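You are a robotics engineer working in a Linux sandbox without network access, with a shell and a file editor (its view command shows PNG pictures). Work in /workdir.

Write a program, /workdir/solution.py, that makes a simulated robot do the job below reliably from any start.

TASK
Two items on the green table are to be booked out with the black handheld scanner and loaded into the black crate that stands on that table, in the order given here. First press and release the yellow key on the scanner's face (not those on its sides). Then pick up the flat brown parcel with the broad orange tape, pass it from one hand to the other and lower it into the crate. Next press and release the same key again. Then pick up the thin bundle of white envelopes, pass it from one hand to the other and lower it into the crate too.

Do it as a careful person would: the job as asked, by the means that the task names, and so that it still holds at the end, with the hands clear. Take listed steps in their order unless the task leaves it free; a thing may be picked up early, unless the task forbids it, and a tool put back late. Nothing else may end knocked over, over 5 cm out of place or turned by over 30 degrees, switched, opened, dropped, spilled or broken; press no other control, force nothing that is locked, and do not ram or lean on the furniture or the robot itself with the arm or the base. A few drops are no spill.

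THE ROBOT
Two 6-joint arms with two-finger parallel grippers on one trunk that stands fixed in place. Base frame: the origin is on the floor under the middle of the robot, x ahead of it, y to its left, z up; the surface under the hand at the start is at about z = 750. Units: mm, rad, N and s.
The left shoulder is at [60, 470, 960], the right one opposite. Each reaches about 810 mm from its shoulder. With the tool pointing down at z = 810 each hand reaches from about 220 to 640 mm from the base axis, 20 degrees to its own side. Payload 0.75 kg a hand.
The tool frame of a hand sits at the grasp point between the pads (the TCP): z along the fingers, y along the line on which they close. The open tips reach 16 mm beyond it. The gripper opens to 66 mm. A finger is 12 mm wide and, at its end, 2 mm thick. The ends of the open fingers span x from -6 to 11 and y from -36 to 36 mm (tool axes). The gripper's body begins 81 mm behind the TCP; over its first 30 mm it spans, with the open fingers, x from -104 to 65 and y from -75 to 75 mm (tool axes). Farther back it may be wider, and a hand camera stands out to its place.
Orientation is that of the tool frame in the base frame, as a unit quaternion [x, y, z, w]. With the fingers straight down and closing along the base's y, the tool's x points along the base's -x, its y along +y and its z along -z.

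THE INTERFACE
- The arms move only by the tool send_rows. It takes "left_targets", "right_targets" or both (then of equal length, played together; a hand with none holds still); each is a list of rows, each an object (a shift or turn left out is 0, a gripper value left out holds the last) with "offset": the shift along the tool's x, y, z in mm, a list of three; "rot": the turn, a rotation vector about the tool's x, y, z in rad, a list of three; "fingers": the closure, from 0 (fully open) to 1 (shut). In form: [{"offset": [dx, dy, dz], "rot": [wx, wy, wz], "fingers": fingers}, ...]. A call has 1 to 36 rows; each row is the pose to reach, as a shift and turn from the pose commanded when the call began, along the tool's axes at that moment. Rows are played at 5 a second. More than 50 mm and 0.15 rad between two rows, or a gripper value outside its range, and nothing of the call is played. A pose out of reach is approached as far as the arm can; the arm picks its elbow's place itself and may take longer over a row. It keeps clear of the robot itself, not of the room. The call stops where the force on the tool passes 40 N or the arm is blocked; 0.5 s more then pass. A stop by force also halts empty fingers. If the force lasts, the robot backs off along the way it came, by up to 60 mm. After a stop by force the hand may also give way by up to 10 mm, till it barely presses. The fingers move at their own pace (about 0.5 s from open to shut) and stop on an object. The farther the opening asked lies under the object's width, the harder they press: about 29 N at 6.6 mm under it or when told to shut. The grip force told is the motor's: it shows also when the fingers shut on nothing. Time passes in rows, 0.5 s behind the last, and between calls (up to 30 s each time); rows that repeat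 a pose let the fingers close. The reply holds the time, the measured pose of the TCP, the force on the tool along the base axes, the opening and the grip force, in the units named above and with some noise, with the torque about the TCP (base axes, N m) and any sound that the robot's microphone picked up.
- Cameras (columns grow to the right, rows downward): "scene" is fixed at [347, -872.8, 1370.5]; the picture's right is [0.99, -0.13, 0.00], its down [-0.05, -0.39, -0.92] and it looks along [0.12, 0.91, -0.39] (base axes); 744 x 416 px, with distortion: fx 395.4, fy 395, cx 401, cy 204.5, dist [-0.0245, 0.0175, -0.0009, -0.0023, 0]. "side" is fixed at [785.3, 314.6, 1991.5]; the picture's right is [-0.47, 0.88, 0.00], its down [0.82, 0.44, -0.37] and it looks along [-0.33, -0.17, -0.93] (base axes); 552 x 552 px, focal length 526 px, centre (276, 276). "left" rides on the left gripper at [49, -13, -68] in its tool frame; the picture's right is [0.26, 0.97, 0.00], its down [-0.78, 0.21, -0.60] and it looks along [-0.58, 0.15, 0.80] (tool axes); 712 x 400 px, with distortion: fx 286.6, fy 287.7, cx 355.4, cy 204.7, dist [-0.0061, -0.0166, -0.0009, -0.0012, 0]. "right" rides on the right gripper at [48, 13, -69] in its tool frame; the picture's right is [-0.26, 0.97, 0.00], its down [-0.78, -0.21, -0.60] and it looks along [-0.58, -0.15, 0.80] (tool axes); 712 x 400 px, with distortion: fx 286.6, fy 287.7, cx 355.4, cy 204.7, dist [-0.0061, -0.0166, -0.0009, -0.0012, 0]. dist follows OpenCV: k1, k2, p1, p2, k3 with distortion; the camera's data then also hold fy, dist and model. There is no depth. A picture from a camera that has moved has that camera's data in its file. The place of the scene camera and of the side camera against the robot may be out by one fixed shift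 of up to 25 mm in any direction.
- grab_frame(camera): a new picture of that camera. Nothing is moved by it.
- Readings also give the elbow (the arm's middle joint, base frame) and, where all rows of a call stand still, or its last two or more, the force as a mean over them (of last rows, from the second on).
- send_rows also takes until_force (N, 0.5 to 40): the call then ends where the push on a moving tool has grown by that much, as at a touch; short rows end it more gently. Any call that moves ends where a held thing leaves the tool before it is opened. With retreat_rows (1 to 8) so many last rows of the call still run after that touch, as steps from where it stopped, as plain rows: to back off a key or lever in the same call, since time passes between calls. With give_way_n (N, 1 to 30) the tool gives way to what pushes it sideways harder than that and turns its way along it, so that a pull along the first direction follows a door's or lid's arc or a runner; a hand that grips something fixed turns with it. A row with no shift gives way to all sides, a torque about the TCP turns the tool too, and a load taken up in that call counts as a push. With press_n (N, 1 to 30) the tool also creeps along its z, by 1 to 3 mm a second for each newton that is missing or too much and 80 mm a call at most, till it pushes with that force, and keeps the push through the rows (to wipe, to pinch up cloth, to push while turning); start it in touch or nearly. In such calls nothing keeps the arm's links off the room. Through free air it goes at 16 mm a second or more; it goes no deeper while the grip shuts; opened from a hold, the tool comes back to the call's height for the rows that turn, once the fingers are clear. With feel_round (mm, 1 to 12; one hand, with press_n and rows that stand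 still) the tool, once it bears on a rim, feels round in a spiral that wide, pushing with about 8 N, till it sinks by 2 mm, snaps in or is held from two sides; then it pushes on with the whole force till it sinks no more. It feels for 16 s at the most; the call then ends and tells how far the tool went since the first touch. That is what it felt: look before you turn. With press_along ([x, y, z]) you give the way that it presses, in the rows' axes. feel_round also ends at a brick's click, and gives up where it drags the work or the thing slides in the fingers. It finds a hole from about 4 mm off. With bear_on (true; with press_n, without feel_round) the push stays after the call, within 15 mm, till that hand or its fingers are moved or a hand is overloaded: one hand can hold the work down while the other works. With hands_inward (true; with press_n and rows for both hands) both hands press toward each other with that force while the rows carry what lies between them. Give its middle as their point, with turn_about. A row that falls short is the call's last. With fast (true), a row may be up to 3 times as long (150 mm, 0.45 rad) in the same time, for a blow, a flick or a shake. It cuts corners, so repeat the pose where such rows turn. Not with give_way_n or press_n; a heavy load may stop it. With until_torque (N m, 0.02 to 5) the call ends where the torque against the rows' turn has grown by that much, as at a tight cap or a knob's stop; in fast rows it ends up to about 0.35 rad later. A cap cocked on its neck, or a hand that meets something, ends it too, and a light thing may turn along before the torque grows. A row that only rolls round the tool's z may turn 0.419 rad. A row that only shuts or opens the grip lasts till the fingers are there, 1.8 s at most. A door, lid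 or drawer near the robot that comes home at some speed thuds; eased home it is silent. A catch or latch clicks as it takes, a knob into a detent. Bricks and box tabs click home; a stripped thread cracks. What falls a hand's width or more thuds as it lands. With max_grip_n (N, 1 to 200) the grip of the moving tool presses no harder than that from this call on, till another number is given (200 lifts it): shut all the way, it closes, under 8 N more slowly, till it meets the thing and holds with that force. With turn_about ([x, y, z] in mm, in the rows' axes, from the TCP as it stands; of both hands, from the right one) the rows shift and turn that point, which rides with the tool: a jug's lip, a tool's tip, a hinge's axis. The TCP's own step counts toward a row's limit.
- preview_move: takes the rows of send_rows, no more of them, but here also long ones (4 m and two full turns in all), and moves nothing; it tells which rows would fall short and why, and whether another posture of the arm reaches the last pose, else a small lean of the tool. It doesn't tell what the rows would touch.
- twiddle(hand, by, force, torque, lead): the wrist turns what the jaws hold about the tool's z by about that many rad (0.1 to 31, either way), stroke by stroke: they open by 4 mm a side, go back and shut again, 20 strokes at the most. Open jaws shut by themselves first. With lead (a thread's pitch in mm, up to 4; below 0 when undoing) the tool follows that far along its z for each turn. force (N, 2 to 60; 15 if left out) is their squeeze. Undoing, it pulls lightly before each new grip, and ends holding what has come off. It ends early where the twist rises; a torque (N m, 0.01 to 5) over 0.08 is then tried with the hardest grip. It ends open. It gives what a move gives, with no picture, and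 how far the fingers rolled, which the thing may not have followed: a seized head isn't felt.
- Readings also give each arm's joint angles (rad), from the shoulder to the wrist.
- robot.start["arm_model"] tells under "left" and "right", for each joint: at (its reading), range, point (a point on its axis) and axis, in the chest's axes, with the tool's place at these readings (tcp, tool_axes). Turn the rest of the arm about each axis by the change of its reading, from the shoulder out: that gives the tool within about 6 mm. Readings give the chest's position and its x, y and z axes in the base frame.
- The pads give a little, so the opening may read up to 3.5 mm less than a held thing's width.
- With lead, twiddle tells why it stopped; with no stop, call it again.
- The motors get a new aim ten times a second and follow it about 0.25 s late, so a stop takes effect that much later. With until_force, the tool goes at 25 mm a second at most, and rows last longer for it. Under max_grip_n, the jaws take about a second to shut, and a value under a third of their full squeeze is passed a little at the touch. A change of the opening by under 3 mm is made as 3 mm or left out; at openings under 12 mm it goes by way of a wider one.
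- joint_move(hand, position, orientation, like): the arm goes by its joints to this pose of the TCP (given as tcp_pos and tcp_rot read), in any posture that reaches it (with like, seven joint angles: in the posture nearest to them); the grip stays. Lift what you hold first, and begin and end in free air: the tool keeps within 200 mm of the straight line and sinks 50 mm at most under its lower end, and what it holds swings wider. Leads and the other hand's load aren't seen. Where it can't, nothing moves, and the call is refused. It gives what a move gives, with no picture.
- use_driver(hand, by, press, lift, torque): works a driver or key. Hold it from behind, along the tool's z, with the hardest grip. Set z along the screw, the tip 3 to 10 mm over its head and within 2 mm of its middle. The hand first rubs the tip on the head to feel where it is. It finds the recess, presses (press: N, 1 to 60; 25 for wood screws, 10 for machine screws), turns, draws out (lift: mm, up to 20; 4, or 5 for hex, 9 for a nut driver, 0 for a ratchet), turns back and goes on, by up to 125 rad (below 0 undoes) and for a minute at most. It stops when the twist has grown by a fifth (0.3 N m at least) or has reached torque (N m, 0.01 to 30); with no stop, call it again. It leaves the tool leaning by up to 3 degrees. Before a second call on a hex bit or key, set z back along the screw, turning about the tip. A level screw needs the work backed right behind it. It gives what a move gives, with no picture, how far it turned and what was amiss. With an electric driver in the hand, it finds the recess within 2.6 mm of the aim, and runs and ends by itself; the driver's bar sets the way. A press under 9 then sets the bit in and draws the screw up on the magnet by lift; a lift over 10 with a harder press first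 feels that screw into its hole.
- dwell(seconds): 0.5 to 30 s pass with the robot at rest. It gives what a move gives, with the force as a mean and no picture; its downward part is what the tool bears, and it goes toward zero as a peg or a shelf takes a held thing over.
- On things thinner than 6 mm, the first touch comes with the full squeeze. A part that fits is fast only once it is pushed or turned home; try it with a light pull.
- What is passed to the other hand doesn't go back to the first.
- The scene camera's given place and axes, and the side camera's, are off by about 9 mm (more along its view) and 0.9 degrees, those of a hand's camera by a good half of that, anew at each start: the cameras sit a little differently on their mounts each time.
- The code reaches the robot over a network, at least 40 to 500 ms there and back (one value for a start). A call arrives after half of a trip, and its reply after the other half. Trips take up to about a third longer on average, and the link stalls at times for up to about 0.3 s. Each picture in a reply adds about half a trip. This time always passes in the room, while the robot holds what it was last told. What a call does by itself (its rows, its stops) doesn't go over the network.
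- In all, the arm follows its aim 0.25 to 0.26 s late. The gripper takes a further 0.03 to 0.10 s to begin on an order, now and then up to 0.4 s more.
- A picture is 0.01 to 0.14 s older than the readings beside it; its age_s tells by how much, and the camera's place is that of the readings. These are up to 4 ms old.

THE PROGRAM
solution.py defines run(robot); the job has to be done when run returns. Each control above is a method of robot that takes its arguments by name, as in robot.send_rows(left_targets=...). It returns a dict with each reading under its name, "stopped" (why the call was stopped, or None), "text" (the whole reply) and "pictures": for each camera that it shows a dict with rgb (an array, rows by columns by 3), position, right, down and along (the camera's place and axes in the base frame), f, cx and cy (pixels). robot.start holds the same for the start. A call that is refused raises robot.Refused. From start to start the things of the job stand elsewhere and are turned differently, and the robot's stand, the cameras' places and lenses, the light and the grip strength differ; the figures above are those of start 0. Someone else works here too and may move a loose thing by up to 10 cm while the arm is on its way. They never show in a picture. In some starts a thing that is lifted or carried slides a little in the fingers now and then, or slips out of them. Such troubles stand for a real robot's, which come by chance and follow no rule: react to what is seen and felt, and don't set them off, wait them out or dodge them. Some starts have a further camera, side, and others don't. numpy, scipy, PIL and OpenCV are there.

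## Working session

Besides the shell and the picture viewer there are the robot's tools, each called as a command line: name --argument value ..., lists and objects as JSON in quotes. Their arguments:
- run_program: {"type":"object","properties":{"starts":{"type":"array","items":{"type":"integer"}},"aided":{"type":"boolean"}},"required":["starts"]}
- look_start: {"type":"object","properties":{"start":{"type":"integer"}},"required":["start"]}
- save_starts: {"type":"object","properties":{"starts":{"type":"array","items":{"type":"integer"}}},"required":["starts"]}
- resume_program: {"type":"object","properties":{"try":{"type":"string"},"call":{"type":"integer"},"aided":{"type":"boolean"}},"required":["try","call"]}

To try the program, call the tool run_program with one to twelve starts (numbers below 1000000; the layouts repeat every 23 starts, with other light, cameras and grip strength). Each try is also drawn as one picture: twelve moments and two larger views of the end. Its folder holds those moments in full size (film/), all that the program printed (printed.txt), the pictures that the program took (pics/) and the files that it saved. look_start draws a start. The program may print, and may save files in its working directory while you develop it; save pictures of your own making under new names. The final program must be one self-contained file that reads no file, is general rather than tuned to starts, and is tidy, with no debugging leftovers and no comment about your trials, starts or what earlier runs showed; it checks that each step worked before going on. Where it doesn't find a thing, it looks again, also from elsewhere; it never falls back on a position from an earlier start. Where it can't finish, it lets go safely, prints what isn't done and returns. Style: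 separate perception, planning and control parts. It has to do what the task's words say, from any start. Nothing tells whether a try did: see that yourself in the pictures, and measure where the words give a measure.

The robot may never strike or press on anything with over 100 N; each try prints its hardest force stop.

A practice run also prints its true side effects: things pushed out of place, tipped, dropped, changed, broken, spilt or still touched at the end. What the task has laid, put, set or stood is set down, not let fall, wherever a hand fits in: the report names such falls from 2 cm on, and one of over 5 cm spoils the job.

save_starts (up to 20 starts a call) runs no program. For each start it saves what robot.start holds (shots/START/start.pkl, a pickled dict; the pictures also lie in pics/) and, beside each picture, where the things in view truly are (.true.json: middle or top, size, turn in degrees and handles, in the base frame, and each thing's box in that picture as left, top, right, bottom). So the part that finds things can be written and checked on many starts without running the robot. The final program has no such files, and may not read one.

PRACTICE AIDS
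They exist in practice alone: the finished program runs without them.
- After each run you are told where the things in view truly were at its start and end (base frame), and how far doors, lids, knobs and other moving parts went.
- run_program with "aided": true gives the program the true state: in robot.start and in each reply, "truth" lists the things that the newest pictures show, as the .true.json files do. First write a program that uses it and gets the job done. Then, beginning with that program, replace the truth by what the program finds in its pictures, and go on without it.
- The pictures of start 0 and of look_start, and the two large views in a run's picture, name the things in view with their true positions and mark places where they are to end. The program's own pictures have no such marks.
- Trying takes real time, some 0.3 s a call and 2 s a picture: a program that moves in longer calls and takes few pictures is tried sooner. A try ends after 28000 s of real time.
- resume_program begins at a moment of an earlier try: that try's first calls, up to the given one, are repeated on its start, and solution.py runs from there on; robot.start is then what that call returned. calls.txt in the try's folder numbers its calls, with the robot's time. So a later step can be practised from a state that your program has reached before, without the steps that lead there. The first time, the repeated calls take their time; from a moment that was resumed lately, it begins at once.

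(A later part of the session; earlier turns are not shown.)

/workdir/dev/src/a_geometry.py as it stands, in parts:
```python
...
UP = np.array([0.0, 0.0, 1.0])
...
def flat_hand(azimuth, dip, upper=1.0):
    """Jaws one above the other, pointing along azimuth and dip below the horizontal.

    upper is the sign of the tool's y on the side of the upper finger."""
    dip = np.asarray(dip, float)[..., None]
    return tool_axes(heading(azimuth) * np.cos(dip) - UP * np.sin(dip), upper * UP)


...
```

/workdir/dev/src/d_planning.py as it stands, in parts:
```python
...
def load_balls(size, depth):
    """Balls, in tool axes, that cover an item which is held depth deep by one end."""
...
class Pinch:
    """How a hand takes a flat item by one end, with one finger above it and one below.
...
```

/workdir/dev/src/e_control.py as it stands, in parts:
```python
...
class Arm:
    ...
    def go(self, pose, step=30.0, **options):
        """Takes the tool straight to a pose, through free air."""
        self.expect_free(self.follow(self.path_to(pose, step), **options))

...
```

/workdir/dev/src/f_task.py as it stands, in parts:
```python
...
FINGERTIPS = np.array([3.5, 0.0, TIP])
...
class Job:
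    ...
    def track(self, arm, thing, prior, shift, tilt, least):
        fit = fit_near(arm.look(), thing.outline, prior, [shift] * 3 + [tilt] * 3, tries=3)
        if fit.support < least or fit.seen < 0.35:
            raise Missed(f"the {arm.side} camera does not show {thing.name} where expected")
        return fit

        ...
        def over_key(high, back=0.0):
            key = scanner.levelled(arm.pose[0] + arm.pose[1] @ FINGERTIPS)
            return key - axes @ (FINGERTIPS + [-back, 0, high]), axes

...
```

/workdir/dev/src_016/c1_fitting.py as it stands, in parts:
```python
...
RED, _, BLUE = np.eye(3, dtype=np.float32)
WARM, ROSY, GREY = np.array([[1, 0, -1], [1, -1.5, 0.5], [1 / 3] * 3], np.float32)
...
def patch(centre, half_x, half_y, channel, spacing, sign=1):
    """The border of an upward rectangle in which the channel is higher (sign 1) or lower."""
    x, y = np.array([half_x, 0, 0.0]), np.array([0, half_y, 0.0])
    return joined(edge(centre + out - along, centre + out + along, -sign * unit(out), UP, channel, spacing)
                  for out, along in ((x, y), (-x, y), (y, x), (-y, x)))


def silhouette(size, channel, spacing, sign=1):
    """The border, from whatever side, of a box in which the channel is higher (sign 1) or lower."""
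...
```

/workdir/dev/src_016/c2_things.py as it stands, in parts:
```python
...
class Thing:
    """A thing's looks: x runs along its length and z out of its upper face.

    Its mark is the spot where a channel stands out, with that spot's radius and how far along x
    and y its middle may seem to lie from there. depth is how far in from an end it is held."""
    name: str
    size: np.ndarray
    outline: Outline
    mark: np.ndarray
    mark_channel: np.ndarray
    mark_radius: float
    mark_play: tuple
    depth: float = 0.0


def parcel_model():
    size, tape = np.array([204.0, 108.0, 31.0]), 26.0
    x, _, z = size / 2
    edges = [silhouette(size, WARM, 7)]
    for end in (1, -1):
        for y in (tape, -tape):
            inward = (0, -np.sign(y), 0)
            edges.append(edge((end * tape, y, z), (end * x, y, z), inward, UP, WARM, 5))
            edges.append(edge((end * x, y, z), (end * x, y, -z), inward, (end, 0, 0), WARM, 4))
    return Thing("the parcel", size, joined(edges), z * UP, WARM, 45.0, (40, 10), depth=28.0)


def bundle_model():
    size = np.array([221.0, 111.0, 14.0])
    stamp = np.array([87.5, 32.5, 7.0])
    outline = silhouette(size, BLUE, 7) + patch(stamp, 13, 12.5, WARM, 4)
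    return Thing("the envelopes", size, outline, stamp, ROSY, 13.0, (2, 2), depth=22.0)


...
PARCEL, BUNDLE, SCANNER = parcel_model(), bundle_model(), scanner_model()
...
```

```bash
cd /workdir/dev; cat src/c3_crate.py src/d_planning.py
```

```text
CRATE_SIZE = np.array([482.0, 338.0, 302.0])
CRATE_AREA = level_box((590, 260, TABLE_Z + CRATE_SIZE[2] / 2), 0.0, CRATE_SIZE)
CRATE_OUTLINE = silhouette(CRATE_SIZE, GREY, 14, sign=-1)


def black_and_vivid(view):
    """A grey view in which the crate is one flat, dark shape and all that is bright or coloured
    stands out from it."""
    light = np.nan_to_num(view.light)
    vivid = 2.5 * light.max(-1) - 1.5 * light.min(-1)
    vivid = cv2.morphologyEx(vivid, cv2.MORPH_OPEN, cv2.getStructuringElement(cv2.MORPH_ELLIPSE, (11, 11)))
    room = vivid[np.isfinite(view.light[..., 0])]
    black = 1.5 * np.percentile(room, 6)
    vivid = np.clip(vivid, black, 2.5 * black)[..., None]
    return replace(view, light=np.where(np.isnan(view.light), np.nan, vivid))


def search_crate(view, near, reach, tilt):
    """The best fit of the crate within reach of the pose near, and in its plane but for tilt."""
    sparse = CRATE_OUTLINE.part(slice(None, None, 3))
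    steps = np.arange(-reach, reach + 1, 15.0)
    centres = near.centre + np.array(list(product(steps, steps, [0]))) @ near.axes.T
    guesses = []
    for axes in near.axes @ turn(2, np.radians(np.arange(-90, 90, 5))):
        score = match(view, sparse, centres, np.tile(axes, (len(centres), 1, 1)), 9)
        guesses.append((score.max(), Box(centres[score.argmax()], axes, CRATE_SIZE)))
    fits = [fit_near(view, CRATE_OUTLINE, guess, [20, 20, 300 * tilt, tilt, tilt, 0.06], tries=1)
            for _, guess in sorted(guesses, key=lambda guess: -guess[0])[:4]]
    return max(fits, key=Fit.merit)


def stood_on_table(fit, pivot):
    return level_box([*fit.levelled(pivot)[:2], TABLE_Z + CRATE_SIZE[2] / 2], azimuth_of(fit.axes[:, 0]), CRATE_SIZE)


# ======================================================================================
# Planning
# ======================================================================================

CRATE_WALL = 14.0
CRATE_FLOOR = 6.0
RIM_MARGIN = 24.0
ROUTE_MARGIN = 40.0
LEAST_BEND = 0.35
PINCH_DIPS = ((0.0, 38.0), (0.17, 0.0), (0.3, 0.0))
CAMERA_AT, CAMERA_FREE = np.array([49.0, -13.0, -68.0]), unit([-0.38, 0.1, 0.92])
TABLE = level_box((600, 0, TABLE_Z - 50), 0.0, (1200, 2000, 100))
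CLUTTER = level_box((750, 0, TABLE_Z), 0.0, (1100, 2000, 620))


def crate_walls(crate):
    length, width, height = crate.size
    walls = []
    for sign in (-1, 1):
        walls.append(Box(crate.world([sign * (length - CRATE_WALL) / 2, 0, 0]), crate.axes,
                         np.array([CRATE_WALL, width, height])))
        walls.append(Box(crate.world([0, sign * (width - CRATE_WALL) / 2, 0]), crate.axes,
                         np.array([length, CRATE_WALL, height])))
    return walls


def crate_floor(crate):
    return crate.centre[2] - crate.size[2] / 2 + CRATE_FLOOR


def room_in_crate(crate, points):
    """How far points are inside the crate's walls, seen from above."""
    return (crate.size[:2] / 2 - CRATE_WALL - np.abs(crate.local(points)[..., :2])).min(-1)


def load_balls(size, depth):
    """Balls, in tool axes, that cover an item which is held depth deep by one end."""
    length, width, thickness = size
    radius = thickness / 2 + 3
    return np.array([[x, 0.0, z, radius]
                     for x in np.linspace(-1, 1, 3) * (width / 2 - thickness / 2 + 3)
                     for z in np.linspace(30, length - depth - thickness / 2 + 3, 5)])


def clearance(side, q, obstacles, load=None):
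    """The least gap between the arm, with its load, and the obstacles; -99 for no posture."""
    centres, radii = arm_balls(side, q, load)
    gap = np.min([box.distance(centres) for box in obstacles], 0) - radii
    return np.nan_to_num(gap.min(-1), nan=-99.0)


def joint_path(corners, step=0.1):
    """Postures at most step apart along straight joint-space legs, without the first corner."""
    path = []
    for a, b in zip(corners, corners[1:]):
        count = max(1, int(np.ceil(np.abs(b - a).max() / step)))
        path += list(np.linspace(a, b, count + 1)[1:])
    return path


def thinned(side, path):
    """The same path with its postures at least 12 mm apart."""
    kept = path[:1]
    for q in path[1:-1]:
        if np.linalg.norm(forward(side, q)[0] - forward(side, kept[-1])[0]) > 12:
            kept.append(q)
    return kept + path[-1:]


def straight_path(side, q, tcp, axes, step=25.0):
    """Postures that take the tool from posture q straight to a pose, or None."""
    start, start_axes = forward(side, q)
    shift, swing = tcp - start, to_rotvec(start_axes.T @ axes)
    count = int(max(1, np.ceil(np.linalg.norm(shift) / step), np.ceil(np.linalg.norm(swing) / 0.1)))
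    path = []
    for share in np.linspace(0, 1, count + 1)[1:]:
        ahead = nearest_posture(side, start + share * shift, start_axes @ from_rotvec(share * swing), q)
        if ahead is None or np.abs(ahead - q).max() > 0.6:
            return None
        path.append(ahead)
        q = ahead
    return path


def path_through(side, q, poses):
    """Postures that take the tool from posture q straight from pose to pose, or None."""
    path = [q]
    for pose in poses:
        leg = straight_path(side, path[-1], *pose)
        if leg is None:
            return None
        path += leg


def plan_route(side, corners, obstacles, load=None):
    """Bends a joint-space route, ends fixed, away from the obstacles by a cross-entropy search.

    Returns its corners and its least clearance."""
    corners = np.array(corners)
    bend = np.sign(corners[[0, -1], 4]).mean()
    share = np.linspace(0, 1, 15)[1:, None]

    def postures(routes):
        legs = routes[:, :-1, None] * (1 - share) + routes[:, 1:, None] * share
        return legs.reshape(len(routes), -1, 6)

    def cost(routes):
        q = postures(routes)
        tight = np.maximum(ROUTE_MARGIN - clearance(side, q, obstacles, load), 0)
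        cramped = np.maximum(0.1 - joint_room(q), 0) + np.maximum(LEAST_BEND - bend * q[..., 4], 0) * abs(bend)
        on_edge = 0 if load is None else (forward(side, q)[1][..., 2, 0] ** 2).mean(1)
        length = (np.diff(routes, axis=1) ** 2).sum((1, 2))
        return (tight ** 3).sum(1) / 100 + 3000 * cramped.sum(1) + 300 * on_edge + 20 * length

    random = np.random.default_rng(0)
    mean, spread = corners[1:-1], np.tile([0.12, 0.12, 0.15, 0.3, 0.25, 0.3], (len(corners) - 2, 1))
    best = corners
    for _ in range(12):
        routes = np.tile(best, (60, 1, 1))
        routes[1:, 1:-1] = mean + spread * random.standard_normal(routes[1:, 1:-1].shape)
        elite = routes[np.argsort(cost(routes))[:10]]
        best, mean = elite[0], elite[:, 1:-1].mean(0)
        spread = 0.5 * spread + 0.5 * elite[:, 1:-1].std(0)
    return list(best), clearance(side, np.array(joint_path(best, 0.03)), obstacles, load).min()


def plan_transit(side, start, goal, other_arm, load=None):
    """The corners of a route between two raised postures that stays over all that is on the table."""
    obstacles = [CLUTTER] + other_arm
    direct = np.array([start] + joint_path([start, goal]))
    if (clearance(side, direct, obstacles, load).min() > ROUTE_MARGIN / 2
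            and (start[4] * goal[4] < 0 or np.abs(direct[:, 4]).min() > LEAST_BEND)):
        return [start, goal]
    return plan_route(side, np.linspace(start, goal, 4), obstacles, load)[0]


def plan_key_hand(scanner):
    """How the right hand stands over the key: as upright as its reach allows, and with the slit
    between its fingers across the key, so that no edge of the key is caught in it."""
    upright = hanging_hand((azimuth_of(scanner.axes[:, 0]) + 0.6) % np.pi - 0.6)
    sideways = unit(np.cross(scanner.centre - SHOULDER["right"], UP))
    for lean in (0.0, 0.15, 0.3, 0.45):
        axes = from_rotvec(lean * sideways) @ upright
        postures = [inverse("right", scanner.centre - high * axes[:, 2], axes) for high in (-10, 170)]
        if np.min(postures, 0)[2] > 0.55:
            return axes
    raise Trouble("the scanner is out of the right hand's reach")


@dataclass
class Pinch:
    """How a hand takes a flat item by one end, with one finger above it and one below.

    The hand points along the item, most nearly toward an azimuth and dipping by dip. upper is as
    for flat_hand. It comes down from, and goes up to, retreat behind that end."""
    thing: Thing
    item: Box
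    toward: float
    upper: float
    dip: float = 0.0
    retreat: float = 0.0

    def pose(self, back, high, dip):
        """A pose back from the pinch and high over it, and so far aside that the camera sees the item."""
        along, _, up = self.item.axes.T
        along, up = along * np.sign(along @ heading(self.toward)), up * np.sign(up[2])
        axes = tool_axes(along * np.cos(dip) - up * np.sin(dip), self.upper * up)
        back += self.thing.size[0] / 2 - self.thing.depth
        return self.item.centre - back * along + high * up + 0.15 * min(high, 110) * axes[:, 0], axes

    def overhead(self):
        return self.pose(self.retreat, CLUTTER.top + 110 - self.item.centre[2], 0.5)

    def near(self):
        return self.pose(80, 110, 0.35)

    def lined_up(self, back):
        tcp, axes = self.pose(0, 0, self.dip)
        return tcp - back * axes[:, 2], axes

    def lifted(self):
        return self.pose(0, 50, 0.0)

    def carried(self):
        return self.pose(self.retreat, CLUTTER.top + 120 - self.item.centre[2], 0.0)


def plan_pick(start, thing, item, obstacles):
    """The flattest pinch that the right arm can make, and the overhead posture to begin it from."""
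    for (dip, margin), toward, retreat in product(PINCH_DIPS, np.radians([45, 225]), (110, 50, -10, -70)):
        pinch = Pinch(thing, item, toward, 1.0, dip, retreat)
        overheads = [inverse("right", *pinch.overhead(), bend) for bend in (1.0, -1.0)]
        for overhead in sorted((q for q in overheads if not np.isnan(q[0])), key=lambda q: np.abs(q - start).sum()):
            path = path_through("right", overhead, [pinch.near(), pinch.lined_up(65), pinch.lined_up(0),
                                                    pinch.lifted(), pinch.carried()])
            if (path is not None and joint_room(path).min() > 0.12 and np.abs(path[:, [3, 5]]).max() < 2.6
                    and np.abs(path[:, 4]).min() > 0.2 and clearance("right", path, obstacles).min() > margin):
                return pinch, overhead
    raise Trouble(f"the right hand cannot get at an end of {thing.name}")


@dataclass
class SetDown:
    """How the left hand sets an item's foot on the crate's floor and guides it over."""
    route: list
    touch: tuple
    finish: tuple
    clear: tuple
    resting: Box


def set_down_poses(foot, azimuth, height, size, depth, upper):
    """The poses at which the foot touches and at which the lower fingertip, height above the
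    floor, lets go of the other end."""
    length, _, thickness = size
    ahead = heading(azimuth)
    slope = np.arcsin(height / length)
    first = flat_hand(azimuth, np.radians(55), upper)
    last = flat_hand(azimuth, slope + np.radians(48), upper)
    touch = foot - (length - depth) * first[..., 2] + upper * thickness / 2 * first[..., 1]
    tip = foot - (length * np.cos(slope) + 12) * ahead + height * UP
    return (touch, first), (tip - TIP * last[..., 2] + upper * OPENING / 2 * last[..., 1], last)


def set_down_options(crate, size, depth, contents):
    """Ways to set an item down, best first: (foot, azimuth, height of letting go, upper)."""
    length, width, thickness = size
    walls = crate_walls(crate)
    half = crate.size[:2] / 2
    grid = np.stack(np.meshgrid(np.arange(-half[0], half[0], 16.0), np.arange(-half[1], half[1], 16.0),
                                np.radians(np.arange(0, 360, 10.0))), -1).reshape(-1, 3)
    foot = crate.world(grid * [1, 1, 0])
    foot[:, 2] = crate_floor(crate)
    azimuth = grid[:, 2] + crate.yaw
    ahead, across = heading(azimuth), heading(azimuth + np.pi / 2)
    room = np.min([room_in_crate(crate, foot + a * ahead + b * across)
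                   for a in (thickness, -length) for b in (-width / 2, width / 2)], 0)
    support = np.zeros(len(foot))
    for other in contents:
        gaps = np.array([other.distance((foot + b * across) * [1, 1, 0] + other.centre[2] * UP)
                         for b in np.linspace(-1, 1, 5) * width / 2])
        inside = np.min(other.size[:2] / 2 - np.abs(other.local(foot)[:, :2]), -1)
        support = np.where(inside > 30, other.top - crate_floor(crate), support)
        room = np.where((inside > 30) | (gaps.min(0) > 30), room, -1)
    keep = room > 22
    foot, azimuth, room, support = foot[keep], azimuth[keep], room[keep], support[keep]
    foot[:, 2] += support
    options = []
    for upper in (-1.0, 1.0):
        touch, _ = set_down_poses(foot, azimuth, 50.0, size, depth, upper)
        gap = posture_quality(inverse("left", *touch), walls)
        waiting = np.flatnonzero(gap > RIM_MARGIN)
        for height in np.arange(12.0, 0.8 * length, 12.0):
            _, finish = set_down_poses(foot[waiting], azimuth[waiting], height, size, depth, upper)
            q = inverse("left", *finish)
            least = np.minimum(gap[waiting], posture_quality(q, walls))
            done = least > RIM_MARGIN
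            if contents:
                done &= clearance("left", q, contents) > 8
            for k, g in zip(waiting[done], least[done]):
                penalty = (height - 2 * min(g, 45) - 0.5 * min(room[k], 50) + support[k]
                           + (25 if upper > 0 else 0))
                options.append((penalty, foot[k], azimuth[k], height, upper))
            waiting = waiting[~done]
    return [option[1:] for option in sorted(options, key=lambda option: option[0])]


def posture_quality(q, obstacles):
    """The left arm's clearance, or -99 where a joint is near its end or the wrist is straight."""
    good = (joint_room(q) > 0.12) & (q[..., 4] > LEAST_BEND + 0.1) & (q[..., 2] > 0.6)
    return np.where(good, clearance("left", q, obstacles), -99.0)


def over_crate(crate, like):
    """A posture of the left arm, wrist high, that points into the crate and is rolled like like."""
    wrist = SHOULDER["left"] + 310 * heading(-like[0]) + 450 * UP
    aim = unit(crate.centre + crate.size[2] / 2 * UP - wrist)
    axes = tool_axes(aim, forward("left", like)[1][:, 1])
    q = inverse("left", wrist + HAND * aim, axes)
    return q if np.abs(q - like).max() < 2 else np.array([like[0], 0.0, 1.0, 0.0, 1.6, like[5]])


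def plan_look_into(crate, spot, start):
    """A posture of the left arm, not far from start, whose camera sees a spot on the crate's floor."""
    random = np.random.default_rng(0)
    q = start + random.standard_normal((4000, 6)) * [0.3, 0.3, 0.3, 0.5, 0.4, 0.6]
    tcp, axes = forward("left", q)
    camera = tcp + axes @ CAMERA_AT
    sight = unit(spot - camera)
    off_centre = np.linalg.norm(sight - axes @ CAMERA_FREE, axis=-1)
    at_rim = camera + sight * ((crate.top - camera[:, 2]) / sight[:, 2])[:, None]
    cost = (8 * off_centre + np.maximum(110 - room_in_crate(crate, at_rim), 0) / 25 + np.abs(q - start).mean(-1)
            + np.maximum(ROUTE_MARGIN - posture_quality(q, [CLUTTER]), 0))
    return q[cost.argmin()]


def plan_set_down(start, crate, size, depth, contents):
    """The best way of setting the item down to which a clear route leads from posture start."""
    obstacles = crate_walls(crate)
    load = load_balls(size, depth)
    tried = []
    for foot, azimuth, height, upper in set_down_options(crate, size, depth, contents):
        if any(u == upper and np.cos(a - azimuth) > 0.95 and np.linalg.norm(f - foot) < 50
               for f, a, u in tried):
            continue
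        tried.append((foot, azimuth, upper))
        if len(tried) > 12:
            break
        touch, finish = set_down_poses(foot, azimuth, height, size, depth, upper)
        clear = (finish[0] + 45 * UP - 20 * finish[1][:, 2], finish[1])
        above = inverse("left", touch[0] + 45 * UP, touch[1])
        guide = straight_path("left", inverse("left", *touch), *finish)
        leave = guide and straight_path("left", guide[-1], *clear)
        if (np.isnan(above[0]) or not leave
                or clearance("left", np.array(guide + leave), obstacles).min() < RIM_MARGIN - 5):
            continue
        entry = over_crate(crate, above)
        raised = np.concatenate([[start[0]], entry[1:3], (2 * start[3:] + entry[3:]) / 3])
        route, gap = plan_route("left", [start, raised, entry, above], obstacles, load)
        if gap > RIM_MARGIN - 4:
            resting = level_box(foot - size[0] / 2 * heading(azimuth) + size[2] / 2 * UP, azimuth, size)
            return SetDown(route, touch, finish, clear, resting)
    raise Trouble("there is no clear way into the crate")
```

```bash
cd /workdir/dev; cat src/e_control.py
```

```text
# ======================================================================================
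# Control
# ======================================================================================

# A joint comes to rest off its aim: it sags under its load, and friction holds it short.
SAG_PER_TORQUE = np.array([0.0, 3.2, 1.8, 0.0, 0.0, 0.0]) / 1000
STICKING = np.array([4.0, 6.0, 6.0, 3.0, 5.0, 6.0]) / 1000
STICKING_PER_TORQUE = np.array([0.0, 2.2, 1.2, 6.0, 3.0, 0.0]) / 1000
ROW_SHIFT, ROW_TURN, ROWS_PER_CALL = 45.0, 0.135, 36


class Rig:
    """The link to the robot, with its newest readings and the number of clicks heard so far."""

    def __init__(self, robot):
        self.robot = robot
        self.readings = robot.start
        self.clicks = 0
        self.left, self.right = Arm(self, "left"), Arm(self, "right")

    def ask(self, control, **arguments):
        try:
            reply = getattr(self.robot, control)(**arguments)
        except self.robot.Refused as refusal:
            raise Missed(f"{control} was refused: {refusal}") from refusal
        self.clicks += (reply.get("heard") or "").count("click")
        return reply

    def move(self, control, **arguments):
        """Returns why the move was stopped, or None."""
        self.readings = self.ask(control, **arguments)
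        return self.readings["stopped"]


class Arm:
    """One arm, led through joint postures with its sag and friction allowed for."""

    def __init__(self, rig, side):
        self.rig, self.side = rig, side
        self.aim = self.q
        self.adrift = True
        self.trail = []
        self.camera = HandCamera(side)
        self.camera.view(rig.readings["pictures"][side], *self.pose, self.width)

    def reading(self, name):
        return self.rig.readings[f"{self.side}_{name}"]

    @property
    def q(self):
        return np.delete(self.reading("joint angles"), 2)

    @property
    def pose(self):
        return forward(self.side, self.q)

    @property
    def width(self):
        return self.reading("width")

    def holds(self, thing):
        return -6 < self.width - thing.size[2] < 15

    def look(self):
        picture = self.rig.ask("grab_frame", camera=self.side)["pictures"][self.side]
        return self.camera.view(picture, *self.pose, self.width)

    def aims(self, path):
        """The aims under which the joints pass through the postures of path."""
        before, lag, aims = self.q, self.q - self.aim, []
        for q in path:
            torque = gravity_torque(self.side, q)
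            sticking = STICKING + STICKING_PER_TORQUE * np.abs(torque)
            lag = np.where(np.abs(q - before) > 7e-4,
                           SAG_PER_TORQUE * torque - np.sign(q - before) * sticking, lag)
            aims.append(np.clip(q - lag, JOINT_MIN + 0.01, JOINT_MAX - 0.01))
            before = q
        return aims

    def swing(self, q):
        """Goes to a posture by the joints, through free air."""
        aim, = self.aims([q])
        tcp, axes = forward(self.side, aim)
        stopped = self.rig.move("joint_move", hand=self.side, position=tcp.tolist(),
                                orientation=Rotation.from_matrix(axes).as_quat().tolist(),
                                like=np.insert(aim, 2, 0.0).tolist())
        self.aim, self.adrift = (self.q, True) if stopped else (aim, False)
        self.expect_free(stopped)

    def rows(self, aims):
        """Rows that lead from the first of the aims through the others."""
        tcp, axes = forward(self.side, np.array(aims))
        return [{"offset": ((p - tcp[0]) @ axes[0]).tolist(), "rot": to_rotvec(axes[0].T @ r).tolist()}
                for p, r in zip(tcp[1:], axes[1:])]

    def send(self, rows, **options):
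        return self.rig.move("send_rows", **{f"{self.side}_targets": rows}, **options)

    def play(self, aims, fingers=None, **guards):
        """Sends aims as rows. Returns why they were stopped, or None."""
        dense = [self.aim]
        for aim in aims:
            (a, a_axes), (b, b_axes) = forward(self.side, dense[-1]), forward(self.side, aim)
            count = 1 + int(max(np.linalg.norm(b - a) / ROW_SHIFT,
                                np.linalg.norm(to_rotvec(a_axes.T @ b_axes)) / ROW_TURN))
            dense += list(np.linspace(dense[-1], aim, count + 1)[1:])
        for first in range(1, len(dense), ROWS_PER_CALL):
            part = dense[first - 1:first + ROWS_PER_CALL]
            rows = self.rows(part)
            if fingers is not None:
                rows[0]["fingers"] = fingers
            stopped = self.send(rows, **guards)
            if stopped:
                self.aim = self.up_to_here(part[:1] + joint_path(part, 0.003))[-1] if guards else self.q
                self.adrift = True
                return stopped
            self.aim = part[-1]
        return None

    def up_to_here(self, path):
        """The part of a path that ends nearest to where the tool is."""
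        gaps = np.linalg.norm(forward(self.side, np.array(path))[0] - self.pose[0], axis=-1)
        return path[:gaps.argmin() + 1]

    def follow(self, path, **options):
        """Passes through the postures of path. Returns why it was stopped, or None."""
        stopped = self.play(self.aims(path), **options)
        self.trail += self.up_to_here(path) if stopped else path
        return stopped

    def travel(self, corners):
        """Goes through the corners of a route. Rows cannot tell a straight wrist which way to bend,
        so that stretch is crossed by the joints."""
        path = joint_path([self.q, *corners[1:]], 0.08)
        if self.adrift:
            self.swing(path[0])
        if self.q[4] * path[-1][4] < 0:
            bend = np.sign(self.q[4])
            before = [q for q in path if bend * q[4] > 0.3]
            path = [q for q in path if bend * q[4] < -0.3] or path[-1:]
            self.expect_free(self.follow(before))
            self.swing(path.pop(0))
        self.expect_free(self.follow(path))

    def transit(self, goal, load=None):
        """Goes from one raised posture to another."""
        other = self.rig.left if self is self.rig.right else self.rig.right
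        self.travel(plan_transit(self.side, self.q, goal, arm_boxes(other.side, other.q), load))

    def expect_free(self, stopped):
        if stopped:
            raise Missed(f"the {self.side} arm was stopped: {stopped}")

    def path_to(self, pose, step):
        path = straight_path(self.side, self.q, *pose, step)
        if path is None:
            raise Missed(f"the {self.side} hand cannot reach {np.round(pose[0])}")
        return path

    def go(self, pose, step=30.0, **options):
        """Takes the tool straight to a pose, through free air."""
        self.expect_free(self.follow(self.path_to(pose, step), **options))

    def feel(self, pose, force):
        """Takes the tool slowly toward a pose, till it is pushed back with that force."""
        self.follow(self.path_to(pose, 4.0), until_force=force)

    def press_for_click(self, above, below):
        """Steps down from pose to pose till something clicks or holds the tool back. Tells if it clicked."""
        clicks, path = self.rig.clicks, self.path_to(above, 3.5)
        path += straight_path(self.side, path[-1], *below, 2.5) or []
        for q, aim in zip(path, self.aims(path)):
            stopped = self.play([aim])
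            if stopped or self.rig.clicks > clicks or self.pose[0][2] - forward(self.side, q)[0][2] > 10:
                break
        return self.rig.clicks > clicks

    def spring_up(self, height):
        """Lifts the tool briskly by the shoulder alone, so that it does not drag what it touched."""
        angle = height / np.linalg.norm(self.pose[0] - SHOULDER[self.side])
        aim = self.aim - angle * np.eye(6)[1]
        stopped = self.send(self.rows([self.aim, aim]), fast=True)
        self.aim = self.q if stopped else aim

    def set_fingers(self, closure):
        self.send([{"fingers": closure}] * 2)

    @contextmanager
    def sortie(self):
        """If something goes wrong on a sortie, the arm comes back the way it went."""
        self.trail = [self.q]
        try:
            yield
        except Trouble:
            self.follow(thinned(self.side, self.trail[::-1]))
            raise
```

```bash
cd /workdir/dev; cat src/f_task.py; cat devlog.py
```

```text
# ======================================================================================
# The job
# ======================================================================================

ATTEMPTS = 4
HANDOVER = np.array([340.0, 0.0, 1230.0])
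PARKED = np.array([0.15, -0.35, 1.0, 0.3, 1.6, 0.5])
FINGERTIPS = np.array([3.5, 0.0, TIP])
LOOKOUTS = [((300, -170, 1160), 0.0), ((250, -340, 1160), 0.0), ((230, -90, 1150), 0.3), ((420, -300, 1160), 0.0)]
CRATE_LOOKOUTS = np.array([[0.29, -0.38, 0.91, 0.31, 1.6, 1.97], [0.05, -0.49, 1.13, -0.22, 1.78, -1.8]])
CRATE_WATCH = np.array([0.61, -0.05, 1.19, -0.11, 1.1, -1.66])


def attempt(step, *arguments):
    """Does a step, anew where it was missed."""
    for _ in range(ATTEMPTS - 1):
        try:
            return step(*arguments)
        except Missed as miss:
            print(f"Trying again, as {miss}.")
    return step(*arguments)


class Job:
    def __init__(self, robot):
        self.rig = Rig(robot)
        self.left, self.right = self.rig.left, self.rig.right
        self.crate = self.crate_as_watched = self.scanner = None
        self.contents = []

    def find(self, thing):
        for place, azimuth in LOOKOUTS:
            self.right.transit(inverse("right", np.array(place, float), hanging_hand(azimuth)))
            fit = search(self.right.look(), thing, WORK_ZONE)
            if fit and fit.support > 0.72 and fit.seen > 0.7:
                return fit
        raise Trouble(f"{thing.name} cannot be found")

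    def track(self, arm, thing, prior, shift, tilt, least):
        fit = fit_near(arm.look(), thing.outline, prior, [shift] * 3 + [tilt] * 3, tries=3)
        if fit.support < least or fit.seen < 0.35:
            raise Missed(f"the {arm.side} camera does not show {thing.name} where expected")
        return fit

    def find_crate(self):
        """The left camera places the crate for the left arm. The right one notes how it sees it."""
        fits = []
        for q in CRATE_LOOKOUTS:
            self.left.transit(q)
            fits.append((search_crate(black_and_vivid(self.left.look()), CRATE_AREA, 240, 0.035), self.left.pose[0]))
            if fits[-1][0].support > 0.72:
                break
        fit, pivot = max(fits, key=lambda entry: entry[0].merit())
        if fit.support < 0.5:
            raise Missed("the crate cannot be found")
        self.crate = stood_on_table(fit, pivot)
        self.left.transit(PARKED)
        self.right.transit(CRATE_WATCH)
        self.crate_as_watched = search_crate(black_and_vivid(self.right.look()), self.crate, 45, 0.035)

    def press_key(self):
        arm = self.right
        scanner = self.find(SCANNER)
        lookout = arm.pose
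        axes = plan_key_hand(scanner)

        def over_key(high, back=0.0):
            key = scanner.levelled(arm.pose[0] + arm.pose[1] @ FINGERTIPS)
            return key - axes @ (FINGERTIPS + [-back, 0, high]), axes

        with arm.sortie():
            arm.go(over_key(150))
            scanner = self.track(arm, SCANNER, scanner, 14, 0.05, 0.8)
            arm.go(over_key(70), fingers=1)
            scanner = self.track(arm, SCANNER, scanner, 7, 0.04, 0.8)
            arm.go(over_key(32), step=10)
            scanner = self.track(arm, SCANNER, scanner, 3, 0.03, 0.8)
            arm.go(over_key(11), step=7)
            if not arm.press_for_click(over_key(4), over_key(-25)):
                raise Missed("the key did not click")
        arm.spring_up(130)
        self.scanner = Box(scanner.centre + scanner.axes @ [59, 0, -10.5], scanner.axes, SCANNER.size)
        arm.go(lookout, step=40, fingers=0)

    def pick_up(self, thing):
        arm = self.right
        arm.set_fingers(0)
        item = self.find(thing)
        pinch, overhead = plan_pick(arm.q, thing, item, [TABLE, self.scanner] + crate_walls(self.crate))
        arm.transit(overhead)
        with arm.sortie():
            arm.go(pinch.near())
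            pinch.item = self.track(arm, thing, pinch.item, 16, 0.06, 0.5)
            self.close_on(arm, pinch, 0.4)
        arm.follow(arm.path_to(pinch.lifted(), 12))
        arm.look()
        arm.follow(arm.path_to(pinch.carried(), 30))
        if not arm.holds(thing):
            arm.go(pinch.carried())
        self.expect_held(arm, thing)

    def close_on(self, arm, pinch, least):
        arm.go(pinch.lined_up(65), step=20)
        pinch.item = self.track(arm, pinch.thing, pinch.item, 4, 0.02, least)
        arm.go(pinch.lined_up(0), step=12)
        arm.set_fingers(1)
        if not arm.holds(pinch.thing):
            arm.set_fingers(0)
            raise Missed(f"the {arm.side} hand did not catch hold of {pinch.thing.name}")

    def expect_held(self, arm, thing):
        if not arm.holds(thing):
            raise Missed(f"the {arm.side} hand has lost {thing.name}")

    def hand_over(self, thing):
        giver, taker = self.right, self.left
        reach = thing.size[0] / 2 - thing.depth
        offer = inverse("right", HANDOVER - [0, reach, 0], flat_hand(np.pi / 2, 0.0))
        giver.transit(offer, load_balls(thing.size, thing.depth))
        giver.look()
        self.expect_held(giver, thing)
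        tcp, axes = giver.pose
        item = Box(tcp + reach * axes[:, 2], axes[:, [2, 0, 1]], thing.size)
        pinch = Pinch(thing, item, -np.pi / 2, -1.0)
        taker.transit(inverse("left", *pinch.pose(100, 110, 0.35)))
        with taker.sortie():
            pinch.item = self.track(taker, thing, pinch.item, 20, 0.09, 0.45)
            taker.go(pinch.pose(80, 55, 0.15))
            pinch.item = self.track(taker, thing, pinch.item, 6, 0.03, 0.45)
            self.close_on(taker, pinch, 0.2)
        giver.set_fingers(0)
        tcp, axes = giver.pose
        giver.go((tcp - 60 * axes[:, 2], axes), step=15)
        giver.go((tcp - 120 * axes[:, 2] + 70 * UP, flat_hand(np.pi / 2, 0.25)))
        giver.look()

    def pass_to_left(self, thing):
        if not self.right.holds(thing):
            self.pick_up(thing)
        self.hand_over(thing)

    def recheck_crate(self):
        """Looks whether the crate still stands where it stood, and follows it if not."""
        self.right.transit(CRATE_WATCH)
        view, before = black_and_vivid(self.right.look()), self.crate_as_watched
        if fit_near(view, CRATE_OUTLINE, before, [3] * 3 + [0.008] * 3).support > 0.75 * before.support:
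            return
        now = search_crate(view, before, 150, 0.008)
        shift = (now.centre - before.centre) * [1, 1, 0]
        swing = turn(2, (azimuth_of(now.axes[:, 0]) - azimuth_of(before.axes[:, 0]) + np.pi / 2) % np.pi - np.pi / 2)
        if now.support > 0.7 * before.support and (np.linalg.norm(shift) > 12 or abs(swing[0, 1]) > 0.05):
            self.crate, *self.contents = (
                Box(self.crate.centre + shift + swing @ (box.centre - self.crate.centre), swing @ box.axes, box.size)
                for box in [self.crate] + self.contents)
            self.crate_as_watched = now
            raise Missed("the crate has been moved")

    def set_down(self, thing):
        arm = self.left
        plan = plan_set_down(arm.q, self.crate, thing.size, thing.depth, self.contents)
        arm.travel(plan.route[:3])
        self.recheck_crate()
        self.expect_held(arm, thing)
        tcp, axes = plan.touch
        with arm.sortie():
            arm.travel(plan.route[2:])
            arm.look()
            arm.go((tcp + 25 * UP, axes), step=8)
            arm.feel((tcp - 25 * UP, axes), 9)
            arm.look()
            arm.set_fingers(0)
            arm.go(plan.finish, step=10)
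            arm.go(plan.clear, step=10)
        arm.travel(plan_route("left", [arm.q, plan.route[3], plan.route[2]], crate_walls(self.crate))[0])
        return plan.resting

    def seen_in_crate(self, thing, spot):
        arm = self.left
        floor = Box(self.crate.centre - 120 * UP, self.crate.axes, self.crate.size * [1.2, 1.2, 0.3])
        for place in (spot, self.crate.world([110, 0, -140]), self.crate.world([-110, 0, -140])):
            arm.transit(plan_look_into(self.crate, place, arm.q))
            fit = search(arm.look(), thing, floor)
            if fit and fit.support > 0.65:
                return Box(fit.centre, fit.axes, thing.size)
        return None

    def put_in_crate(self, thing):
        if self.left.holds(thing):
            resting = self.set_down(thing)
            seen = self.seen_in_crate(thing, resting.centre)
            if not seen:
                print(f"Let go of {thing.name} on the crate's floor, but cannot make that out there.")
            elif np.linalg.norm(seen.centre - resting.centre) > 60:
                resting = seen
        else:
            self.left.set_fingers(0)
            resting = self.seen_in_crate(thing, self.crate.centre - 140 * UP)
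            if not resting:
                raise Trouble(f"{thing.name} fell")
        self.contents.append(resting)
        self.left.transit(PARKED)

    def do(self):
        attempt(self.find_crate)
        for thing in (PARCEL, BUNDLE):
            attempt(self.press_key)
            attempt(self.pass_to_left, thing)
            attempt(self.put_in_crate, thing)


def run(robot):
    try:
        Job(robot).do()
    except Trouble as trouble:
        for c in ("scene", "side", "left", "right"):
            if c in robot.start["pictures"]:
                robot.grab_frame(camera=c)
        print("Not done:", trouble)


# ---- development only: logging proxy ----
import pickle, time, sys
_out = open('log.txt', 'w')
_print = print
def _log(*a): _print(*a, file=_out, flush=True)
np.set_printoptions(precision=1, suppress=True, linewidth=200)
def _tag():
    f = sys._getframe(1); out = []
    while f:
        if isinstance(f.f_locals.get('self'), Job) and f.f_code.co_name not in ('do', 'track', 'follow', 'attempt'):
            out.append(f)
        f = f.f_back
    if not out: return 'start'
    th = [g.f_locals['thing'].name[4] for g in out if isinstance(g.f_locals.get('thing'), Thing)]
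    return out[0].f_code.co_name + ('.' + th[0] if th else '')
class Logged:
    def __init__(s, robot):
        s.robot = robot; s.start = robot.start; s.Refused = robot.Refused; s.log = []; s.last = robot.start
        s.truth = {}; s.n = 0; s.see(robot.start); s.fits = []; s.calls = []
        for c, P in robot.start['pictures'].items(): s.keep(c, P, robot.start)
    def keep(s, c, P, r):
        P = dict(P); P['png'] = cv2.imencode('.png', P.pop('rgb'))[1]
        s.log.append((_tag(), c, P, {k: v for k, v in s.last.items() if k not in ('pictures', 'truth', 'text')}, r.get('truth'), dict(s.truth), []))
    def see(s, r):
        for t in r.get('truth') or []:
            o = s.truth.get(t['name'])
            if o and (np.linalg.norm(np.subtract(o['centre'], t['centre'])) > 2 or abs(o.get('yaw', 0) - t.get('yaw', 0)) > 1):
                _log('      moved', t['name'][:12], o['centre'], '->', t['centre'], t.get('yaw'), t.get('tilt'), t.get('foot_top_z'))
            s.truth[t['name']] = t
    def grab_frame(s, camera):
        s.n += 1
        r = s.robot.grab_frame(camera=camera); _log(f'  [{s.n}] pic {len(s.log)} {_tag()} {camera}'); s.see(r); s.keep(camera, r['pictures'][camera], r); return r
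    def __getattr__(s, name):
        def f(**kw):
            s.n += 1
            try: r = getattr(s.robot, name)(**kw)
            except s.Refused as e:
                _log(f'[{s.n}] REFUSED', name, str(e)[:300]); raise
            s.last = r
            hands = [kw['hand']] if 'hand' in kw else [h for h in ('left', 'right') if h + '_targets' in kw] or ['left', 'right']
            ex = {k: str(v)[:260] for k, v in r.items() if not k.startswith(('left', 'right', 'chest', 'text', 'truth', 'pictures', 'clock', 'stopped in')) and v}
            for h in hands:
                _log(f"[{s.n}] {r['clock']:.1f} {_tag()} {name[:5]} {h[0]} p={r[h+'_tcp_pos']} F={r[h+'_wrist_force']} w={r[h+'_width']}", ex or '')
            s.see(r); return r
        return f
    def save(s): pickle.dump(s.log, open('log.pkl', 'wb'))
_depth = [0]
def _wrap(name, fn):
    def g(view, *a, **k):
        _depth[0] += 1
        try: fit = fn(view, *a, **k)
        finally: _depth[0] -= 1
        if _depth[0] == 0:
            out = CRATE_OUTLINE if name == 'search_crate' else getattr(a[0], 'outline', a[0])
            key = {id(PARCEL.outline): 'orange-taped parcel', id(BUNDLE.outline): 'bundle of envelopes', id(SCANNER.outline): 'front scan key', id(CRATE_OUTLINE): 'upper black crate'}.get(id(out))
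            if key and fit is None: _log('      FIT', name, key[:6], None)
            elif key:
                t = LOG.truth.get(key); prior = a[1] if name == 'fit_near' else None
                _log('      FIT', name, key[:6], f'sup {fit.support:.2f} seen {fit.seen:.2f}', fit.centre, 'yaw', round(np.degrees(azimuth_of(fit.axes[:, 0]))), 'up', np.degrees(fit.axes[:2, 2]),
                      *(('d', fit.centre - prior.centre) if prior else ()), *(('err', fit.centre - t['centre']) if t else ()))
                LOG.log[-1][6].append((key, fit.centre, fit.axes, fit.support, fit.seen, prior and (prior.centre, prior.axes, a[2])))
        return fit
    return g
for _n in ('fit_near', 'search', 'search_crate'): globals()[_n] = _wrap(_n, globals()[_n])
def _show(name, fn):
    def g(*a, **k):
        r = fn(*a, **k)
        if name == 'plan_pick': _log('      PLAN pick dip', np.degrees(r[0].dip), r[1] * 10)
        if name == 'plan_set_down': _log('      PLAN down rest', r.resting.centre, round(np.degrees(r.resting.yaw)), 'touch', r.touch[0], 'finish', r.finish[0], 'q', r.route[-1] * 10)
        if name == 'stood_on_table':
            t = LOG.truth.get('upper black crate')
            _log('      CRATE', r.centre, round(np.degrees(r.yaw), 1), *(('err', r.centre[:2] - t['centre'][:2], round((np.degrees(r.yaw) - t['yaw'] + 90) % 180 - 90, 1)) if t else ()))
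        return r
    return g
for _n in ('plan_pick', 'plan_set_down', 'stood_on_table'): globals()[_n] = _show(_n, globals()[_n])
def print(*a): _log('PRINT', *a); _print(f'[{LOG.n}]', str(' '.join(map(str, a)))[:230])
_run = run
def run(robot):
    global LOG
    LOG = Logged(robot)
    try: _run(LOG)
    except Exception as e:
        import traceback; _log(traceback.format_exc()); _print('CRASH', repr(e)[:200], [(f.name, f.lineno) for f in traceback.extract_tb(e.__traceback__)[-3:]])
    finally: LOG.save()
```

```bash
cd /workdir/dev; cp -r src src_025; python - <<'E'
import re
def sub(f, a, b, n=1):
    s=open(f).read(); assert s.count(a)>=1, (f,a); 
    if n: assert s.count(a)==n, (f,a,s.count(a))
    open(f,'w').write(s.replace(a,b))
f='src/c2_things.py'
sub(f,'''and y its middle may seem to lie from there. depth is how far in from an end it is held."""''','''and y its middle may seem to lie from there. depth is how far in from an end each hand holds it."""''')
sub(f,"    depth: float = 0.0\n","    depth: dict = None\n")
sub(f,"(40, 10), depth=28.0)",'(40, 10), {"right": 28.0, "left": 28.0})')
sub(f,"outline = silhouette(size, BLUE, 7) + patch(stamp, 13, 12.5, WARM, 4)","outline = patch(7 * UP, 110, 55, BLUE, 7) + patch(stamp, 13, 12.5, WARM, 4)")
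sub(f,"(2, 2), depth=22.0)",'(2, 2), {"right": 20.0, "left": 30.0})')
f='src/d_planning.py'
sub(f,'''    thing: Thing
    item: Box
    toward: float
    upper: float
''','''    side: str
    thing: Thing
    item: Box
    toward: float
''')
sub(f,'''    The hand points along the item, most nearly toward an azimuth and dipping by dip. upper is as
    for flat_hand. It comes down from, and goes up to, retreat behind that end."""''','''    The hand points along the item, most nearly toward an azimuth and dipping by dip. It comes down
    from, and goes up to, retreat behind that end."""''')
sub(f,"self.upper * up)","MIRROR[self.side] * up)")
sub(f,"self.thing.size[0] / 2 - self.thing.depth","self.thing.size[0] / 2 - self.thing.depth[self.side]")
sub(f,"Pinch(thing, item, toward, 1.0, dip, retreat)",'Pinch("right", thing, item, toward, dip, retreat)')
f='src/f_task.py'
sub(f,'''            arm.go(over_key(150))
            scanner = self.track(arm, SCANNER, scanner, 14, 0.05, 0.8)
            arm.go(over_key(70), fingers=1)
            scanner = self.track(arm, SCANNER, scanner, 7, 0.04, 0.8)
            arm.go(over_key(32), step=10)
            scanner = self.track(arm, SCANNER, scanner, 3, 0.03, 0.8)
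            arm.go(over_key(11), step=7)
''','''            for high, step, shift, tilt in ((150, 30, 14, 0.05), (70, 30, 7, 0.04), (32, 10, 3, 0.03)):
                arm.go(over_key(high), step=step, fingers=0)
                scanner = self.track(arm, SCANNER, scanner, shift, tilt, 0.8)
            arm.go(over_key(11), step=7, fingers=1)
''')
sub(f,"def over_key(high, back=0.0):","def over_key(high):")
sub(f,"(FINGERTIPS + [-back, 0, high])","(FINGERTIPS + [0, 0, high])")
sub(f,"reach = thing.size[0] / 2 - thing.depth\n",'reach = thing.size[0] / 2 - thing.depth["right"]\n')
sub(f,"load_balls(thing.size, thing.depth))",'load_balls(thing.size, thing.depth["right"]))')
sub(f,"Pinch(thing, item, -np.pi / 2, -1.0)",'Pinch("left", thing, item, -np.pi / 2)')
sub(f,"thing.size, thing.depth, self.contents)",'thing.size, thing.depth["left"], self.contents)')
E
./build.sh devlog.py; cat mock2.py; timeout 500 python mock2.py 6 15 2>&1 | tail -20; ls /workdir /workdir/runs | head -100
```

```text
"""Runs solution.py on the kinematic mock with perception replaced by the truth."""
from mock import *
import os,time,io,contextlib
os.chdir('/tmp')
for i in sys.argv[1:]:
    G={'__name__':'sol'};import types;mod=types.ModuleType('sol');sys.modules['sol']=mod;G=mod.__dict__
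    exec(''.join(open(f).read() for f in sorted(glob.glob('/workdir/dev/src/[a-f]*.py'))),G)
    m=Mock(int(i));N={'the parcel':'orange-taped parcel','the envelopes':'bundle of envelopes','the scanner':'front scan key'}
    def truth(n):
        t=m.th[n]
        if n=='front scan key': return G['Fit'](np.array(t['centre'])+[0,0,1.],G['turn'](2,np.pi/2),1,1)
        if m.held and m.held[1]==n:
            p,R=fk(m.held[0],m.q[m.held[0]]);return G['Fit'](np.array(t['centre']),R[:,[2,0,1]],1,1)
        return G['Fit'](np.array(t['centre']),G['turn'](2,np.radians(t['yaw'])),1,1)
    O={id(G[k].outline):N[G[k].name] for k in ('PARCEL','BUNDLE','SCANNER')};O[id(G['CRATE_OUTLINE'])]='upper black crate'
    G['search']=lambda v,th,z: truth(N[th.name]) 
    G['fit_near']=lambda v,o,*a,**k: truth(O[id(o)])
    G['search_crate']=lambda *a: truth('upper black crate');G['black_and_vivid']=lambda v:v
    G['HandCamera'].view=lambda *a,**k: None
    pp=G['plan_pick']
    def plan_pick(*a):
        r=pp(*a);print(' dip',round(np.degrees(r[0].dip)),np.sign(r[1][4]),r[0].retreat,end='');return r
    G['plan_pick']=plan_pick
    t0=time.time();print('start',i,end='');G['run'](m);print(' t',round(m.t),'cpu',round(time.time()-t0))
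start 6
  CLOSE right scanner -4 [ 482. -120.  911.] dip 0 1.0 -10 dip 10 -1.0 110 t 192 cpu 3
start 15
  CLOSE right scanner -4 [430. -67. 911.] dip 0 1.0 -10 dip 10 -1.0 110 t 188 cpu 3
/workdir:
dev
pics
runs
shots
solution.py
start0

/workdir/runs:
003_start0
004_start0
005_start6
006_start6
007_start6
008_start6
009_start6
010_start6
011_start6
012_start6
013_start1
013_start4
014_start1
014_start4
015_start1
015_start2
016_start0
016_start1
016_start2
016_start3
016_start4
016_start5
016_start7
016_start8
017_start0
017_start2
018_start2
020_start9
021_start1
021_start9
022_start1
022_start9
023_start1
023_start9
024_start10
024_start11
024_start12
024_start13
025_start14
025_start15
025_start16
025_start17
025_start18
025_start19
025_start20
025_start21
025_start22
025_start6
```

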